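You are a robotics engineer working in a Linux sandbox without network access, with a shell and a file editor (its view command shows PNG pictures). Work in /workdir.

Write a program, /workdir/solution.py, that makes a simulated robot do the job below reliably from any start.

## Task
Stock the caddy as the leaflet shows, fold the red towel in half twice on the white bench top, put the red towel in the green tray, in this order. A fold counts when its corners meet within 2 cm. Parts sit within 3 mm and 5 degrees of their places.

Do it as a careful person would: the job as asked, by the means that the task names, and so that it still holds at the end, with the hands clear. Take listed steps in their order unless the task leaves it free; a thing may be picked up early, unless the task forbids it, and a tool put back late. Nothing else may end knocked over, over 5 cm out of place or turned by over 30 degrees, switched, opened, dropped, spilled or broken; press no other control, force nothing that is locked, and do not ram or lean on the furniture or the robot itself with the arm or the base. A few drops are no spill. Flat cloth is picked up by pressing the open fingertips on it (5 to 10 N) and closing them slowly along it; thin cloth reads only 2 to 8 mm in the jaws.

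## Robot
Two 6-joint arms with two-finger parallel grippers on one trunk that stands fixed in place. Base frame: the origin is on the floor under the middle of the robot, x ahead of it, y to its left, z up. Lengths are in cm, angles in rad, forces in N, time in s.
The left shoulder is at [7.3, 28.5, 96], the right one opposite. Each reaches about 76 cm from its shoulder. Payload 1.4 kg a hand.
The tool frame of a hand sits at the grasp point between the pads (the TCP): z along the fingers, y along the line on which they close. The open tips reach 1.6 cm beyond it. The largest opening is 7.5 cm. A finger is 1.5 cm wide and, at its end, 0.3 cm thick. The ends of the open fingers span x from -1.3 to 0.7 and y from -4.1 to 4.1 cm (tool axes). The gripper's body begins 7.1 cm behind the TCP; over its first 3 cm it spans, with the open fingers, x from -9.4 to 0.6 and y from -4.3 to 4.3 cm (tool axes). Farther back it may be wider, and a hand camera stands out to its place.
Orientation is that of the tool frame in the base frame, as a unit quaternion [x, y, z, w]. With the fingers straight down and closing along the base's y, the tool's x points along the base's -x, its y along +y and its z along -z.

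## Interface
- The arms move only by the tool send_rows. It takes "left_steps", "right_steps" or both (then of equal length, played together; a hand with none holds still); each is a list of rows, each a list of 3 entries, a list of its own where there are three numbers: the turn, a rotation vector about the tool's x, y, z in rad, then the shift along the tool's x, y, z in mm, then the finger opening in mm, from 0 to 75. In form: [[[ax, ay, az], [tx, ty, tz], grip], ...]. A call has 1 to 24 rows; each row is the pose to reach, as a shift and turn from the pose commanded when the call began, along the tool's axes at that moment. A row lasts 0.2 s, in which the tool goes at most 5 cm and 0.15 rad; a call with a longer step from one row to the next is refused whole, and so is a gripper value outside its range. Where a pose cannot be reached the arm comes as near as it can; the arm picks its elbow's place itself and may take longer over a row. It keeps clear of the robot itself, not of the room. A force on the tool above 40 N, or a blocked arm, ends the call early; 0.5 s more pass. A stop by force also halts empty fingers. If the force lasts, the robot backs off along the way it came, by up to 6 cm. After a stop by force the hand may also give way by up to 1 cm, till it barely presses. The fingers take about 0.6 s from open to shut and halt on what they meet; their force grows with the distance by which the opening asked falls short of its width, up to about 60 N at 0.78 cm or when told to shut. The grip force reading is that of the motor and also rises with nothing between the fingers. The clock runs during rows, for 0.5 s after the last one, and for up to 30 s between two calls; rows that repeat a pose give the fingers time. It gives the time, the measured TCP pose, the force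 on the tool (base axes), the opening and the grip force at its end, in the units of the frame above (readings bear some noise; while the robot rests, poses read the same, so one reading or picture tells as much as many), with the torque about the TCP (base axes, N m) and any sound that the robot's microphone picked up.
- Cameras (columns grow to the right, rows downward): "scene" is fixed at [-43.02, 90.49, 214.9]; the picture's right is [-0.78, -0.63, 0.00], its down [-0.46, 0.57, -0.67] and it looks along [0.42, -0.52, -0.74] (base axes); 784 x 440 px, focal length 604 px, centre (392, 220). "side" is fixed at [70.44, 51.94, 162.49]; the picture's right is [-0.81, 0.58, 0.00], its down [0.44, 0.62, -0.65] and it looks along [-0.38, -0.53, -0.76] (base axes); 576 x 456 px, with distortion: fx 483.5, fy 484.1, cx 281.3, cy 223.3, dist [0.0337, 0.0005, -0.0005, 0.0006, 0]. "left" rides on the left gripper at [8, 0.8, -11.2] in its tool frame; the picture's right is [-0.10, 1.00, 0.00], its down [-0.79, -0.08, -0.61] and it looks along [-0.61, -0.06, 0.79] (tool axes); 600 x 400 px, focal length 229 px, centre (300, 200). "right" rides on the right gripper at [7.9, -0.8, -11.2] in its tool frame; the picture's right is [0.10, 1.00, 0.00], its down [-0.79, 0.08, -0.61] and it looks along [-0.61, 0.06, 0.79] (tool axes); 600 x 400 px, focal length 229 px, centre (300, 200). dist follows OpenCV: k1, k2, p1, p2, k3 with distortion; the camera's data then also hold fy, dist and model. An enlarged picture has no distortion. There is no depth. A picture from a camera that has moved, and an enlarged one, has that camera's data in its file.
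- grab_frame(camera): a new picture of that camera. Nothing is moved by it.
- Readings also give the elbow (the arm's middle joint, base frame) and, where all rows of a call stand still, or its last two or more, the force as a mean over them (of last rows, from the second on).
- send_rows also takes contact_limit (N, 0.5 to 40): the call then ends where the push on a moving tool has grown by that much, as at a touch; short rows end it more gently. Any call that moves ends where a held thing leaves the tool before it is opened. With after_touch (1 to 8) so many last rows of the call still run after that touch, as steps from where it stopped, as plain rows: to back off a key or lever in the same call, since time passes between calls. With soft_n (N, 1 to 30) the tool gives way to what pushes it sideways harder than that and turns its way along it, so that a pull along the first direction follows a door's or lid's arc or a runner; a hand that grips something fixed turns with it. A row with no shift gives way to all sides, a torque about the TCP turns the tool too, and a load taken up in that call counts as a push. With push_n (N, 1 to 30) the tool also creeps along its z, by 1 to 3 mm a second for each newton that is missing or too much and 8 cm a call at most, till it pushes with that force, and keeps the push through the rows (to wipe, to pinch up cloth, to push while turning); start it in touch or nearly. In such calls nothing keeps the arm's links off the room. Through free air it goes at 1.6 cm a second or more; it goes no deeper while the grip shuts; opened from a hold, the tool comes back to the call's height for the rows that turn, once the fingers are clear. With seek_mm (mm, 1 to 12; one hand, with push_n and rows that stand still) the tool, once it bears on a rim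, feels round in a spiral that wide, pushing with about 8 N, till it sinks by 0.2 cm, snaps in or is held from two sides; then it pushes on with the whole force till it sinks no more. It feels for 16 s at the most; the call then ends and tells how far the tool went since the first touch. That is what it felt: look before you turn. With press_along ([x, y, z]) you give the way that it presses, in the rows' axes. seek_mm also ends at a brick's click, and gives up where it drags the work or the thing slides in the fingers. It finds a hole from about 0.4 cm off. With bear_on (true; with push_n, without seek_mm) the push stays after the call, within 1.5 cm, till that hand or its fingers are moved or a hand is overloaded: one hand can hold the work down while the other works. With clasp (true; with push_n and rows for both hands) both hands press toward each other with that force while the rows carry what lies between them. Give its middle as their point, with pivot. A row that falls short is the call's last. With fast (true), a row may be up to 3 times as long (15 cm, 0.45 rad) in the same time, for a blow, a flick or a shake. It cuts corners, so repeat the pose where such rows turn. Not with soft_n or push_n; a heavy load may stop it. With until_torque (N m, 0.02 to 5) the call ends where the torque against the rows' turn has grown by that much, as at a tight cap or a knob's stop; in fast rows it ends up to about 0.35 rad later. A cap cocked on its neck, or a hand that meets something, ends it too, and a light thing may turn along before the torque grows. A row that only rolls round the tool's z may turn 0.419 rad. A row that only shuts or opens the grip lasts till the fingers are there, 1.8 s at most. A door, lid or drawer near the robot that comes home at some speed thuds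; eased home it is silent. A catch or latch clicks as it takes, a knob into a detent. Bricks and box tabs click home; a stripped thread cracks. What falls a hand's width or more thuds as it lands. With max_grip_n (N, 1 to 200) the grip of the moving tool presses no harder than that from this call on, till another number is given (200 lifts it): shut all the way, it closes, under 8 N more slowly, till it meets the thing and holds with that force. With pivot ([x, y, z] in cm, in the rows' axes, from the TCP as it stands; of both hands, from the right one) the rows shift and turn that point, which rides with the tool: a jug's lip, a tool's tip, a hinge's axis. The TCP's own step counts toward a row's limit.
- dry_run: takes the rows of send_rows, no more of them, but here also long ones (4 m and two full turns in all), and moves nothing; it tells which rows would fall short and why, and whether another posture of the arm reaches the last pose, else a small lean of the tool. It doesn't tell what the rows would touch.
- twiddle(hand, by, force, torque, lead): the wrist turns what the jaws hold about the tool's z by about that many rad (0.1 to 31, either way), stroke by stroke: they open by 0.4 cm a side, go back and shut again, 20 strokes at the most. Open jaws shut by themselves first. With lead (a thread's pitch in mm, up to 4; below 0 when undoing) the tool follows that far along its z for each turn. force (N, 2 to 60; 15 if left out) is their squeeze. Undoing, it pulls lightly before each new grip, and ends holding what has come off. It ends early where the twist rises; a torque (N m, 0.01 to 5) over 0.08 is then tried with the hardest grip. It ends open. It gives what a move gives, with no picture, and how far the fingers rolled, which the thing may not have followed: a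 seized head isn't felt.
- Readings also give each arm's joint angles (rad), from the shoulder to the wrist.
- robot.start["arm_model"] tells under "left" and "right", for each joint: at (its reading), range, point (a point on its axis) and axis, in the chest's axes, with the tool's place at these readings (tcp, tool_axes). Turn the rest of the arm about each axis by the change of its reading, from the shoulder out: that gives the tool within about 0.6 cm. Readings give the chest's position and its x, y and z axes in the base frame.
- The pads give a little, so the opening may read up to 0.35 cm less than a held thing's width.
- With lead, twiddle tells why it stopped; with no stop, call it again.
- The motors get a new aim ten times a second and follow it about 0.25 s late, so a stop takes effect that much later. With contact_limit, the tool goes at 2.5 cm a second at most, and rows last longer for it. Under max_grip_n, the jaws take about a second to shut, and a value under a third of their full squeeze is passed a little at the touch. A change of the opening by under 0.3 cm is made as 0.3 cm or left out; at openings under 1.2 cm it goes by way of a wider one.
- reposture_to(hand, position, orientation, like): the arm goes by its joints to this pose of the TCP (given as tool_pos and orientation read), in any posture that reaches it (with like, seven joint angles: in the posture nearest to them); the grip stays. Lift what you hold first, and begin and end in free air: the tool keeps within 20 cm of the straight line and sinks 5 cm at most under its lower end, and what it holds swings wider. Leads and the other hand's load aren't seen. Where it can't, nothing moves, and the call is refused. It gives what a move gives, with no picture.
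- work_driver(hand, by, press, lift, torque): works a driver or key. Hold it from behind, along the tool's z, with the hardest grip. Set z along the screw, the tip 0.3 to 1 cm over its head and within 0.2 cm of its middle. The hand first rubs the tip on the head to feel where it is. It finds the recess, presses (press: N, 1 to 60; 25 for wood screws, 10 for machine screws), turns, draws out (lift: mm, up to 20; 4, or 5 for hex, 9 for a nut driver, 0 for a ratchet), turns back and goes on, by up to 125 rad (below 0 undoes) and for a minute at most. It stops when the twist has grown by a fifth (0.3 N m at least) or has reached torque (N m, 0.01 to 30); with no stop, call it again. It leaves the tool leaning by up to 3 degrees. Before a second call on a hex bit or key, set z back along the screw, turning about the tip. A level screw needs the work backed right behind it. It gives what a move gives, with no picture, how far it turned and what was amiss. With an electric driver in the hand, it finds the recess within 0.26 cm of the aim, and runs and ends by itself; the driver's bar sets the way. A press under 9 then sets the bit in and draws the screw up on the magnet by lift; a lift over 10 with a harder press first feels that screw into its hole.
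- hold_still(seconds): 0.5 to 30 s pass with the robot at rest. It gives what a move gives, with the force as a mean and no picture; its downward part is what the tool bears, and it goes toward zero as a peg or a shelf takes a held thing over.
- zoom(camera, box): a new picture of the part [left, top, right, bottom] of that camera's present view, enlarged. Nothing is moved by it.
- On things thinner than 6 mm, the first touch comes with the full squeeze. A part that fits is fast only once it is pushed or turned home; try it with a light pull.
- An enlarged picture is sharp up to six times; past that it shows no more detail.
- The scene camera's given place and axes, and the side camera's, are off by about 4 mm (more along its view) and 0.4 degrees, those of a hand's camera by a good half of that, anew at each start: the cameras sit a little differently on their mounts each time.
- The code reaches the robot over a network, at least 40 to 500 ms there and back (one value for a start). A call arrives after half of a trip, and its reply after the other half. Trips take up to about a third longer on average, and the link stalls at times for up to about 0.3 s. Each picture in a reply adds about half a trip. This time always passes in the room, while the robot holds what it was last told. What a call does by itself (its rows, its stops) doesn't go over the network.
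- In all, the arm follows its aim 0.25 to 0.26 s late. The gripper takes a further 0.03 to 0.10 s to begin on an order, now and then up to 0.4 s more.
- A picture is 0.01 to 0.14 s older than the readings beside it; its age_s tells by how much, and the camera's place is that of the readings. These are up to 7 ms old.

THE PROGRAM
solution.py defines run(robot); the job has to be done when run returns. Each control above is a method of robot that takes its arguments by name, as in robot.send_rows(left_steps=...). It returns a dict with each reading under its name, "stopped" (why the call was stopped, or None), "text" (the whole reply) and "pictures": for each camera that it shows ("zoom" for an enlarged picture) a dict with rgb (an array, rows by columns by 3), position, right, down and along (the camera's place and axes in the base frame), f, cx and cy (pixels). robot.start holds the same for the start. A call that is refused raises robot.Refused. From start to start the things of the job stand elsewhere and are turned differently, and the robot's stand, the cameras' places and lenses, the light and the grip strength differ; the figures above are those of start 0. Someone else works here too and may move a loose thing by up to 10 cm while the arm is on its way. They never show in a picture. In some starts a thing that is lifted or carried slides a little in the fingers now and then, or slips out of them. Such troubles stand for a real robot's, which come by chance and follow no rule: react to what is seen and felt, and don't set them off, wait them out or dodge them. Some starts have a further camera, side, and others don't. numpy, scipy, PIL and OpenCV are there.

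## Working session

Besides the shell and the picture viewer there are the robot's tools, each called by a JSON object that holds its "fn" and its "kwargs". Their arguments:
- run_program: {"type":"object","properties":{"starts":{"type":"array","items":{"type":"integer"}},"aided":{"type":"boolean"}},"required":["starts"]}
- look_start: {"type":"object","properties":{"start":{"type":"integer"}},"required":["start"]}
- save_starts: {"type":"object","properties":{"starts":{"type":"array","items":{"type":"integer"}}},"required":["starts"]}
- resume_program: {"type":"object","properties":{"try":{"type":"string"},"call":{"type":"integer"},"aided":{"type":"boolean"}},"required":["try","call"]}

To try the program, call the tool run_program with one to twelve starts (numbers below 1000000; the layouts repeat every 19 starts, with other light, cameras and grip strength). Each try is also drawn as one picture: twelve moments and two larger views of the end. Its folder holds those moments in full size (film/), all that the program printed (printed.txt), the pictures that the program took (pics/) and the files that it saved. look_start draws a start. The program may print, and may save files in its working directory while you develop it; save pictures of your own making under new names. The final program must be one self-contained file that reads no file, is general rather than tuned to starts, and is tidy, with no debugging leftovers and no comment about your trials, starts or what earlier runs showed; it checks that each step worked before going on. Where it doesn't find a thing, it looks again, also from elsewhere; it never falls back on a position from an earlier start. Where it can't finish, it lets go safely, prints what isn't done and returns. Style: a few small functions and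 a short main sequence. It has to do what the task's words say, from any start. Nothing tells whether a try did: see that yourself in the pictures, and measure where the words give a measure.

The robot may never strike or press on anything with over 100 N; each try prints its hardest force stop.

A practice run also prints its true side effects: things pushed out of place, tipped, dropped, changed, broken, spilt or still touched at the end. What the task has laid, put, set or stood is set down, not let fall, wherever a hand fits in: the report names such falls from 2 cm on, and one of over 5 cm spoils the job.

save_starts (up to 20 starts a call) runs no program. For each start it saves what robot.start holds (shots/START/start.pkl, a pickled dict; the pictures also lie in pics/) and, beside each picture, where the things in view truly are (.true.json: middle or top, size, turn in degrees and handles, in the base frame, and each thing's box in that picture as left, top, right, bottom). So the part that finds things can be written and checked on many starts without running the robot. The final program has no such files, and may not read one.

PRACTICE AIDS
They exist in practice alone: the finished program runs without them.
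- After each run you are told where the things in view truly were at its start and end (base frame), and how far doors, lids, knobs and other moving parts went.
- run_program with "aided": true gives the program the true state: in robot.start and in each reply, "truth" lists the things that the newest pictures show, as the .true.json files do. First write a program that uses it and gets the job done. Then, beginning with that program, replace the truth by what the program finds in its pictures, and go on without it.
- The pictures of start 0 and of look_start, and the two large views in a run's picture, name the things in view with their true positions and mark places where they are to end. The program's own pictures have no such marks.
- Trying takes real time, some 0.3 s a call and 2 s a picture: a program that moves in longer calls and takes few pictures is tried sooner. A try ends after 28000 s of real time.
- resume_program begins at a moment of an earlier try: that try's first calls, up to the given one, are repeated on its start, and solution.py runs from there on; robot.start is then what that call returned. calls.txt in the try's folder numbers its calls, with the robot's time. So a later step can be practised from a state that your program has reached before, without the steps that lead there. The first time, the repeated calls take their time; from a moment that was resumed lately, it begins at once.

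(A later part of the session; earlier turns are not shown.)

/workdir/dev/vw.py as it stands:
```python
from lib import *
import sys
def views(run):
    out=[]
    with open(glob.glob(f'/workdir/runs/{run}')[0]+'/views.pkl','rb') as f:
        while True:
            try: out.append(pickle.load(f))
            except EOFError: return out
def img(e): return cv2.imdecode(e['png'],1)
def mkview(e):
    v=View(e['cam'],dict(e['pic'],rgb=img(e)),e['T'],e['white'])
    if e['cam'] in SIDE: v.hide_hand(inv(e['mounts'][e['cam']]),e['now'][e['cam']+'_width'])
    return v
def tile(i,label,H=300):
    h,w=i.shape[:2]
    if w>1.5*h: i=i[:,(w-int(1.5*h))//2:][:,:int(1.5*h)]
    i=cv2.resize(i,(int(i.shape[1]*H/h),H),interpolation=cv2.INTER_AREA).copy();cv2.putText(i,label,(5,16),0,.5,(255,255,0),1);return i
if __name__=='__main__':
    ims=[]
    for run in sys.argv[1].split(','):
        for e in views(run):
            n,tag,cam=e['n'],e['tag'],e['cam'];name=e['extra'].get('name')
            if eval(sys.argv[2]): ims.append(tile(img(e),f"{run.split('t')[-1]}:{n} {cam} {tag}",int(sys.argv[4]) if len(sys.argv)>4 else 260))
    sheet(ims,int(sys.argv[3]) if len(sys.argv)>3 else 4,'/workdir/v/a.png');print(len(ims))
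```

```bash
cd /workdir/runs; for s in 41 38 44 50; do echo "== $s"; grep -h "flat1 w\|lift2 w\|hang2 w\|fold1 held w\|F1 " 013_start$s/log.txt | tail -5 | cut -d']' -f2- | cut -c1-170; done; echo; for s in 56 40 53; do echo == $s; sed -n '/STOCKED/,/F1 /p' 013_start$s/log.txt | cut -d']' -f2- | grep -v "^ over\|^ start" | cut -c1-175; done
```

```text
== 41
 flat1 w 7.5 7.46 27.2 22.4 74.5 | 55.1 24.0 74.7 | 56.5 -17.7 74.3 | 26.9 -17.9 74.6 0.98 75.7 tips
 lift2 w 0.4 0.39 28.0 23.1 74.6 | 53.5 23.8 74.6 | 53.9 -17.9 74.3 | 28.6 -18.2 74.6 0.91 77.5 tips [41.1 21.9 76. ] [ 42.1 -16.7  75.9]
 hang2 w 0.4 0.39 41.1 25.6 76.6 | 43.5 25.0 79.3 | 41.4 -16.2 79.0 | 40.7 -15.8 76.2 0.11 92.4 tips [41.2 23.4 90.9] [ 41.3 -14.8  90.9]
 fold1 held w 0.39 0.39 44.9 25.9 74.3 | 43.1 25.6 75.3 | 42.6 -16.2 74.8 | 44.3 -15.8 74.5 0.5 77.5 tips [30.4 23.5 75.9] [ 30.5 -14.2  76. ]
 F1 [-1.8 -0.4  1. ] [-1.7 -0.4  0.2]
== 38
 flat1 w 7.51 7.51 23.9 16.4 74.8 | 52.5 17.9 74.6 | 54.3 -23.8 74.3 | 25.3 -23.7 74.3 0.97 75.3 tips
 lift2 w 0.35 0.43 26.0 16.8 74.7 | 51.5 18.0 74.6 | 52.9 -23.8 74.3 | 27.6 -24.6 74.3 0.92 77.7 tips [38.5 15.7 75.9] [ 40.  -22.7  76.2]
 hang2 w 0.35 0.43 38.4 20.2 78.1 | 39.7 20.0 78.2 | 41.0 -20.8 78.0 | 37.7 -20.4 78.0 0.17 92.7 tips [38.9 18.8 91.1] [ 39.  -19.7  91.1]
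 fold1 held w 0.35 0.43 43.1 20.7 74.3 | 43.5 20.7 75.2 | 43.8 -20.9 74.5 | 42.8 -20.9 74.3 0.49 77.5 tips [30.3 18.6 75.9] [ 30.6 -19.1  75.7]
 F1 [0.3 0.  0.8] [1.  0.1 0.1]
== 44
 flat1 w 7.47 7.47 22.1 26.0 74.7 | 50.6 29.7 74.7 | 53.8 -12.0 74.3 | 24.9 -14.5 74.3 0.97 75.4 tips
 lift2 w 0.36 0.39 23.8 27.1 74.7 | 49.4 29.5 74.7 | 52.1 -12.1 74.3 | 26.7 -14.3 74.3 0.91 77.6 tips [36.6 27.1 76.1] [ 39.5 -11.4  76.2]
 hang2 w 0.36 0.36 36.2 29.8 77.6 | 37.8 28.7 77.6 | 38.2 -11.2 77.4 | 36.7 -11.3 77.3 0.12 92.4 tips [37.8 28.6 90.8] [37.8 -9.6 90.9]
 fold1 held w 0.36 0.36 42.9 30.4 74.3 | 43.6 30.7 75.2 | 44.0 -11.1 74.6 | 43.3 -11.5 74.4 0.5 77.1 tips [30.2 28.9 75.5] [30.6 -9.5 75.7]
 F1 [0.8 0.3 0.9] [0.7 0.3 0.2]
== 50
 flat1 w 7.5 7.49 30.2 26.6 74.4 | 59.1 27.2 74.9 | 58.4 -14.4 74.3 | 29.6 -13.4 74.7 0.96 75.2 tips
 lift2 w 0.38 0.35 32.3 27.7 74.3 | 57.6 27.2 74.8 | 57.2 -14.4 74.3 | 31.5 -14.1 74.6 0.92 77.5 tips [44.6 25.9 75.9] [ 44.3 -12.5  75.8]
 hang2 w 0.38 0.35 42.7 29.9 77.8 | 44.6 29.4 77.8 | 46.4 -11.1 78.2 | 42.8 -10.9 78.4 0.15 92.6 tips [44.4 28.9 90.8] [44.4 -9.2 91.2]
 fold1 held w 0.36 0.34 46.7 30.4 74.3 | 47.4 30.3 75.5 | 46.6 -11.3 74.7 | 45.9 -11.4 74.3 0.49 77.6 tips [33.9 28.8 76.2] [33.3 -9.  76. ]
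 F1 [ 0.8 -0.1  1.1] [0.7 0.2 0.3]

== 56
 STOCKED
 yaws [ 0. 50.] [27. 10.] 13.786703591938963
 NOTE left  proached as far as the arm can: row 2 (row 2: the arm would meet the other arm; short by 0.3 cm and 0.087 rad) over
 BLOCKED over press gather
 NOTE left  proached as far as the arm can: row 1 (row 1: the arm would meet the other arm; short by 0.6 cm and 0.105 rad) over
 BLOCKED over press gather
 pinched w 0.0 0.0 22.3 8.9 74.3 | 36.7 13.9 74.3 | 48.6 10.5 76.9 | 27.3 -5.4 74.3 0.34 79.9 tips [22.9  9.3 83.4] [27.7 -4.1 82.4]
 yaws [ 0. 50.] [25.  7.] 14.21111351927829
 NOTE left  pproached as far as the arm can: row 3 (row 3: the arm would meet the other arm; short by 0.5 cm and 0.14 rad) over
 BLOCKED over press gather
 NOTE left  proached as far as the arm can: row 1 (row 1: the arm would meet the other arm; short by 0.6 cm and 0.087 rad) over
 BLOCKED over press gather
 pinched w 0.0 0.0 22.3 8.9 74.3 | 36.7 13.9 74.3 | 48.6 10.5 76.9 | 27.3 -5.4 74.3 0.34 79.9 tips [23.1  9.1 83.1] [27.6 -4.7 82. ]
 yaws [ 0. 50.] [25.  7.] 14.21111351927829
 NOTE left  pproached as far as the arm can: row 3 (row 3: the arm would meet the other arm; short by 0.5 cm and 0.14 rad) over
 BLOCKED over press gather
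 NOTE left  proached as far as the arm can: row 1 (row 1: the arm would meet the other arm; short by 0.7 cm and 0.105 rad) over
 BLOCKED over press gather
 pinched w 0.0 0.0 22.3 8.9 74.3 | 36.7 13.9 74.3 | 48.6 10.5 76.9 | 27.3 -5.4 74.3 0.34 79.9 tips [23.   9.2 83.2] [27.6 -4.6 82. ]
 STOP stopped in row 7 (left hand): the arm was blocked (arm near the other arm); the commanded pose is now the meas
 NOTE left  approached as far as the arm can: row 7 (row 7: the arm would meet the other arm; short by 0.9 cm and 0.0 rad) start
 NOTE right pproached as far as the arm can: row 7 (row 7: the arm would meet the other arm; short by 0.6 cm and 0.07 rad) start
 BLOCKED start travel hover
 NOTE right oached as far as the arm can: row 19 (row 19: the arm would meet the other arm; short by 2.4 cm and 0.122 rad) start
 BLOCKED start travel travel
 NOTE left  approached as far as the arm can: row 1 (row 1: the arm would meet the other arm; short by 1.3 cm and 0.0 rad) start
 NOTE right pproached as far as the arm can: row 1 (row 1: the arm would meet the other arm; short by 2.1 cm and 0.07 rad) start
 BLOCKED start hover x_fold1
 NOTE left  approached as far as the arm can: row 2 (row 2: the arm would meet the other arm; short by 0.9 cm and 0.0 rad) start
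 BLOCKED start press gather
 NOTE left  approached as far as the arm can: row 1 (row 1: the arm would meet the other arm; short by 1.0 cm and 0.0 rad) start
 NOTE right proached as far as the arm can: row 1 (row 1: the arm would meet the other arm; short by 1.4 cm and 0.035 rad) start
 BLOCKED start press gather
 lift2 w 0.0 0.0 22.3 8.9 74.3 | 36.7 13.9 74.3 | 48.6 10.5 76.9 | 27.3 -5.4 74.3 0.34 79.9 tips [34.5 -0.1 96.3] [ 43.8 -15.8  99.1]
 NOTE right proached as far as the arm can: row 1 (row 1: the arm would meet the other arm; short by 1.1 cm and 0.017 rad) lift2
 BLOCKED lift2 run_ x_fold1
 hang2 w 0.0 0.0 22.3 8.9 74.3 | 36.7 13.9 74.3 | 48.6 10.5 76.9 | 27.3 -5.4 74.3 0.34 79.9 tips [34.6  0.5 95.1] [ 43.8 -15.5  99.1]
 NOTE left  proached as far as the arm can: row 14 (row 14: the arm would meet the other arm; short by 0.3 cm and 0.0 rad) hang2
 BLOCKED hang2 run_ x_fold1
 fold1 held w 0.0 0.0 22.3 8.9 74.3 | 36.7 13.9 74.3 | 48.6 10.5 76.9 | 27.3 -5.4 74.3 0.34 79.9 tips [50.3 15.9 88.6] [49.2  3.7 88.9]
 fold1 w 7.5 7.48 22.3 8.9 74.3 | 36.7 13.9 74.3 | 48.6 10.5 76.9 | 27.3 -5.4 74.3 0.34 79.9 tips
 F1 [14.5  5.   0. ] [21.2 15.9  2.6]
== 40
 STOCKED
 yaws [-48.  37.] [-43.  29.] 19.17116110195619
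 pinched w 0.41 0.33 46.1 24.3 76.6 | 59.6 18.8 74.4 | 67.6 5.8 76.9 | 40.4 3.6 75.6 0.36 79.4 tips [46.9 23.4 75.9] [42.1  4.6 75.7]
 hang1 w 0.41 0.33 45.4 30.1 105.8 | 45.7 30.6 84.0 | 47.7 -3.6 77.2 | 44.9 -8.2 104.5 0.16 108.6 tips [ 46.5  29.  105.5] [ 46.4  -6.8 105.2]
 laid1 w 0.37 0.33 30.2 30.1 75.5 | 53.3 33.1 74.9 | 58.8 -7.3 74.3 | 29.5 -7.5 74.2 0.88 77.0 tips [30.8 29.  74.8] [30.7 -6.  74.7]
 flat1 w 7.47 7.51 33.0 32.1 68.0 | 53.3 33.1 74.9 | 58.8 -7.3 74.3 | 32.8 -7.8 69.9 0.82 76.6 tips
 yaws [-50.  50.] [-50.  50.] 38.15686722041661
 pinched w 0.37 0.33 30.4 32.6 71.5 | 53.2 33.2 74.8 | 57.9 -7.6 74.3 | 33.5 -8.7 72.5 0.81 77.5 tips [33.4 31.3 76.2] [33.3 -7.3 75.9]
 hang1 w 0.37 0.33 45.4 30.8 99.8 | 48.9 31.7 87.6 | 51.6 -7.3 83.1 | 47.7 -8.9 103.0 0.21 107.4 tips [ 46.3  29.4 105.3] [ 46.4  -7.3 105.6]
 laid1 w 0.33 0.33 33.1 32.2 74.0 | 52.1 33.8 74.9 | 55.4 -7.7 74.3 | 33.0 -8.7 74.0 0.77 76.1 tips [30.1 29.5 74.8] [30.7 -7.  74.9]
 flat1 w 7.51 7.51 34.1 31.6 72.4 | 52.1 33.8 74.8 | 55.4 -7.7 74.3 | 33.9 -8.2 72.0 0.77 75.4 tips
 yaws [-50.  50.] [-50.  50.] 37.92922600117296
 STOP stopped in row 3 (right hand): the force on the tool passed its limit at 40 N (the readings are from after the
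 pinched w 0.52 0.33 34.1 32.6 73.4 | 50.6 33.8 74.9 | 53.6 -7.8 74.3 | 34.0 -8.5 72.0 0.73 79.1 tips [34.1 30.5 78.1] [33.9 -7.2 77.8]
 hang1 w 0.52 0.33 46.6 30.8 95.0 | 46.8 31.7 91.0 | 49.8 -7.5 87.1 | 48.2 -9.4 98.5 0.23 106.6 tips [ 46.4  29.2 104.9] [ 46.5  -7.  105.1]
 laid1 w 0.48 0.33 38.5 32.0 74.3 | 48.0 33.8 74.8 | 51.0 -7.7 74.3 | 37.8 -9.2 74.6 0.63 75.9 tips [30.9 29.4 75. ] [30.9 -6.8 74.6]
 flat1 w 7.47 7.47 38.6 32.0 74.3 | 48.6 33.9 74.9 | 51.0 -7.7 74.3 | 38.0 -9.2 74.6 0.64 75.3 tips
 lift2 w 0.37 0.37 38.4 32.1 74.3 | 46.4 34.0 74.8 | 49.6 -7.5 74.3 | 38.5 -9.2 74.5 0.6 78.0 tips [34.7 31.5 76.2] [36.7 -7.  75.9]
 hang2 w 0.37 0.37 34.4 34.6 78.1 | 35.6 35.1 79.0 | 36.9 -5.7 78.3 | 33.4 -5.1 78.4 0.2 92.7 tips [35.1 33.6 90.8] [35.4 -4.3 91. ]
 fold1 held w 0.37 0.37 52.3 35.2 74.4 | 51.7 35.6 75.5 | 52.5 -6.1 74.6 | 51.8 -6.4 74.3 0.49 77.3 tips [39.7 33.9 75.8] [39.4 -4.5 75.7]
 fold1 w 7.47 7.47 52.4 35.1 74.3 | 51.8 35.6 75.4 | 52.5 -6.1 74.6 | 51.8 -6.4 74.3 0.5 75.7 tips
 F1 [-0.6  0.5  1.1] [0.7 0.3 0.3]
== 53
 STOCKED
 yaws [-41.  39.] [-22.   9.] 17.225478079142178
 pinched w 0.62 0.43 43.7 8.9 77.2 | 58.1 5.1 74.5 | 66.4 -6.6 77.1 | 39.8 -8.4 75.7 0.35 79.6 tips [44.4  8.5 75.9] [41.2 -8.1 75.7]
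 hang1 w 0.55 0.43 41.2 15.0 106.5 | 42.3 16.8 83.9 | 45.5 -21.6 80.1 | 40.8 -22.4 105.2 0.2 108.8 tips [ 42.1  13.9 105.5] [ 41.9 -21.6 105.4]
 laid1 w 0.55 0.43 30.4 14.7 76.2 | 54.1 16.8 74.8 | 58.1 -23.3 74.3 | 29.6 -21.8 74.7 0.86 77.1 tips [30.7 13.8 74.9] [ 30.5 -21.   74.8]
 flat1 w 7.49 7.49 30.5 16.0 74.6 | 54.1 16.8 74.8 | 58.4 -23.3 74.3 | 29.9 -23.8 74.3 0.9 77.0 tips
 yaws [-50.  50.] [-50.  50.] 38.173475091882494
 pinched w 0.39 0.31 29.8 15.9 77.0 | 54.1 16.8 74.9 | 58.1 -23.6 74.3 | 29.7 -23.8 76.3 0.88 78.4 tips [30.4 14.8 76.1] [ 30.5 -23.2  76.1]
 hang1 w 0.35 0.31 40.8 15.5 106.0 | 44.6 17.0 83.1 | 41.1 -23.3 80.4 | 40.9 -22.6 105.4 0.22 107.6 tips [ 42.   14.3 105.4] [ 41.9 -21.9 105.4]
 laid1 w 0.35 0.31 30.3 15.5 75.6 | 58.2 17.5 74.9 | 57.9 -24.2 74.3 | 29.4 -22.3 75.1 0.89 76.4 tips [30.9 14.4 74.7] [ 30.2 -21.7  74.9]
 flat1 w 7.49 7.45 30.3 15.9 75.2 | 58.5 17.4 74.9 | 57.9 -24.2 74.3 | 29.3 -22.8 74.2 0.92 75.9 tips
 STOP stopped in row 7 (left hand): the held thing left the tool; the commanded pose is now the measured one
 lift2 w 0.43 0.35 31.7 17.2 74.5 | 57.3 17.4 74.9 | 56.9 -24.2 74.3 | 30.9 -23.9 74.3 0.9 77.7 tips [44.5 15.9 75.8] [ 44.1 -22.2  76.1]
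 hang2 w 0.43 0.35 42.4 20.1 77.8 | 44.5 20.3 78.5 | 45.3 -20.9 77.7 | 41.5 -20.8 77.6 0.15 92.6 tips [43.5 18.8 90.9] [ 43.7 -19.5  90.8]
 NOTE right as far as the arm can: row 7 (row 7: joint 4 at its end (1 is at the shoulder); short by 0.5 cm and 0.017 rad) hang2
 BLOCKED hang2 run_ x_fold1
 fold1 held w 0.43 0.35 54.9 19.1 78.7 | 57.3 19.9 79.8 | 56.3 -20.3 79.3 | 53.6 -20.4 79.4 0.15 93.7 tips [55.3 18.8 91. ] [ 54.6 -19.1  90.9]
 fold1 w 7.49 7.45 55.9 20.1 74.3 | 59.3 19.5 74.4 | 55.8 -19.2 74.3 | 51.2 -20.7 74.3 0.36 77.4 tips
 F1 [ 3.4 -0.6  0.1] [4.6 1.5 0. ]
```

```bash
cd /workdir/runs; for s in 42 46; do echo == $s; sed -n '/take horn/,/FAILED/p' 013_start$s/log.txt | cut -d']' -f2- | grep -v "sight" | cut -c1-190 | sed 's/array//' | head -40; done; cd ../dev; python3 vw.py 013_start40,013_start53,013_start45,013_start38,013_start41 "tag=='flat1' and cam=='left'" 4 300
```

```text
== 42
 take horn True 3.94 40.3 moved [0.04 0.26] tilt 28
 STOP stopped in row 3 (right hand): the arm was blocked; the commanded pose is now the measured one
   lower False horn 5 [0.74 0.46 3.26] [1.1  0.75 3.05] [3.6  0.55 1.81] [3.   0.14 0.32] [3.2  0.03 0.77] true (([ 0.6 , -0.5 , -1.95]), 9)
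   lower False horn 7 [1.57 0.7  2.17] [1.77 0.6  1.92] [1.83 0.54 1.78] [1.62 0.51 1.42] [2.41 0.67 1.2 ] true (([-0.6 , -0.2 , -0.25]), 18)
   lower False horn 7 [0.4  0.18 2.11] [1.19 0.76 1.82] [1.99 1.4  1.55] [2.26 1.41 1.12] [3.1  2.01 0.76] true (([-1.3 ,  0.  , -0.05]), 32)
 REFIND
 REFIND
 PUTBACK horn
 survey {'teal': [28.7, -48.4], 'yellow': [30.5, -29.5], 'blue': [34.2, -20.7], 'green': [34.3, -61.7], 'pink': [29.2, -36.2], 'grey': [37.2, -52.0]}
 survey {'teal': [28.8, -48.4], 'yellow': [30.5, -29.5], 'blue': [34.2, -20.8], 'green': [34.2, -61.7], 'pink': [29.0, -35.9], 'grey': [37.1, -52.1]}
 survey {'teal': [28.7, -48.4], 'yellow': [30.5, -29.6], 'blue': [34.3, -21.0], 'green': [34.2, -61.8], 'pink': [29.0, -35.9], 'grey': [37.1, -52.2]}
 survey {'horn': [33.8, -26.7], 'teal': [28.7, -48.4], 'yellow': [30.5, -29.5], 'blue': [34.1, -20.7], 'green': [34.2, -61.8], 'pink': [29.0, -35.8], 'grey': [37.1, -52.1]}
 FAILED the horn thing is not in its pocket
== 46
 take horn True 3.99 37.7 moved [-0.88  0.25] tilt 22
   lower False horn 7 [-0.26  0.    0.28] [-0.05  0.07  0.24] [ 0.29 -0.05 -0.23] [ 0.28  0.05 -0.24] [ 0.61  0.14 -0.28] true (([ 0.5 ,  0.  , -0.05]), 4)
   lower False horn 7 [-0.34  0.03 -0.  ] [-0.04 -0.1  -0.34] [ 0.02  0.06 -0.32] [ 0.06  0.04 -0.37] [ 0.51  0.13 -0.36] true (([ 0.5 ,  0.3 , -0.05]), 4)
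   lower False horn 7 [ 0.01 -0.01  0.32] [-0.01  0.07 -0.27] [ 0.04  0.   -0.33] [ 0.1   0.17 -0.32] [ 0.49  0.12 -0.41] true (([ 0.5 ,  0.3 , -0.05]), 3)
   lower False horn 7 [ 0.19 -0.02  0.79] [ 0.25  0.02 -0.27] [ 0.18  0.03 -0.38] [ 0.23 -0.01 -0.35] [ 0.25  0.01 -0.37] true (([ 0.3 ,  0.2 , -0.05]), 3)
   lower False horn 7 [ 0.06 -0.02  0.79] [ 0.31 -0.08 -0.06] [ 0.17 -0.03 -0.31] [ 0.12 -0.12 -0.37] [ 0.33  0.11 -0.38] true (([ 0.3 ,  0.1 , -0.05]), 3)
 PUTBACK horn
 survey {'horn': [28.3, -46.8], 'teal': [35.4, -61.6], 'yellow': [31.0, -14.0], 'blue': [29.2, -27.3], 'green': [28.5, -53.4], 'pink': [37.1, -23.3]}
 take horn True 3.96 35.7 moved [ 0.09 -0.41] tilt 22
   lower False horn 7 [-0.03 -0.07  0.31] [ 0.12 -0.02 -0.05] [ 0.15  0.1  -0.22] [ 0.2  -0.03 -0.29] [ 0.46 -0.03 -0.27] true (([ 0.5 ,  0.1 , -0.05]), 4)
   lower False horn 7 [0.03 0.08 0.52] [ 0.09  0.02 -0.09] [ 0.06 -0.08 -0.4 ] [ 0.07 -0.04 -0.45] [ 0.51  0.08 -0.34] true (([ 0.5 ,  0.3 , -0.05]), 4)
   lower False horn 7 [ 0.32 -0.06  0.63] [-0.08  0.07 -0.25] [ 0.11 -0.02 -0.25] [ 0.21  0.09 -0.3 ] [ 0.47  0.09 -0.37] true (([ 0.5 ,  0.2 , -0.05]), 4)
   lower False horn 7 [-0.24 -0.06  0.07] [0.21 0.01 0.24] [ 0.39 -0.02 -0.31] [ 0.31 -0.03 -0.4 ] [ 0.37  0.14 -0.39] true (([ 0.4 ,  0.2 , -0.05]), 4)
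   lower False horn 7 [0.05 0.05 0.76] [0.18 0.02 0.07] [ 0.2   0.01 -0.38] [ 0.26  0.06 -0.41] [ 0.28  0.07 -0.47] true (([ 0.3 ,  0.1 , -0.05]), 3)
 PUTBACK horn
 survey {'horn': [28.6, -47.3], 'teal': [35.4, -61.5], 'yellow': [31.1, -14.4], 'blue': [29.2, -27.2], 'green': [28.5, -53.4], 'pink': [37.1, -23.3]}
 take horn True 4.03 35.3 moved [-0.03 -0.1 ] tilt 22
   lower False horn 8 [ 0.51 -0.04  0.47] [ 0.26 -0.15 -0.55] [ 0.23  0.07 -0.53] [ 0.36 -0.06 -0.54] [ 0.38 -0.05 -0.71] true (([ 0.1 ,  0.1 , -0.05]), 2)
   lower True horn 7 [0.44 0.07 1.24] [-0.15  0.   -0.34] [ 0.01  0.05 -0.41] [-0.05  0.07 -1.04] [-0.02  0.08 -2.04] true (([-0.1 ,  0.  , -1.55]), 1)
   seated True (([-0.1 , -0.1 , -2.25]), 0)
 survey {'teal': [35.4, -61.6], 'yellow': [31.0, -14.0], 'blue': [29.3, -27.3], 'green': [28.5, -53.4], 'pink': [37.1, -23.4]}
 survey {'teal': [35.4, -61.6], 'yellow': [31.1, -14.0], 'blue': [29.2, -27.3], 'green': [28.6, -53.8], 'pink': [37.2, -23.4]}
 survey {'teal': [35.4, -61.6], 'yellow': [31.1, -14.1], 'blue': [29.2, -27.3], 'green': [28.6, -53.8], 'pink': [37.1, -23.4]}
 survey {'teal': [35.4, -61.5], 'yellow': [31.0, -14.1], 'blue': [29.2, -27.2], 'green': [28.5, -53.4], 'pink': [37.1, -23.4]}
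 FAILED the grey thing is not in its pocket
10
```

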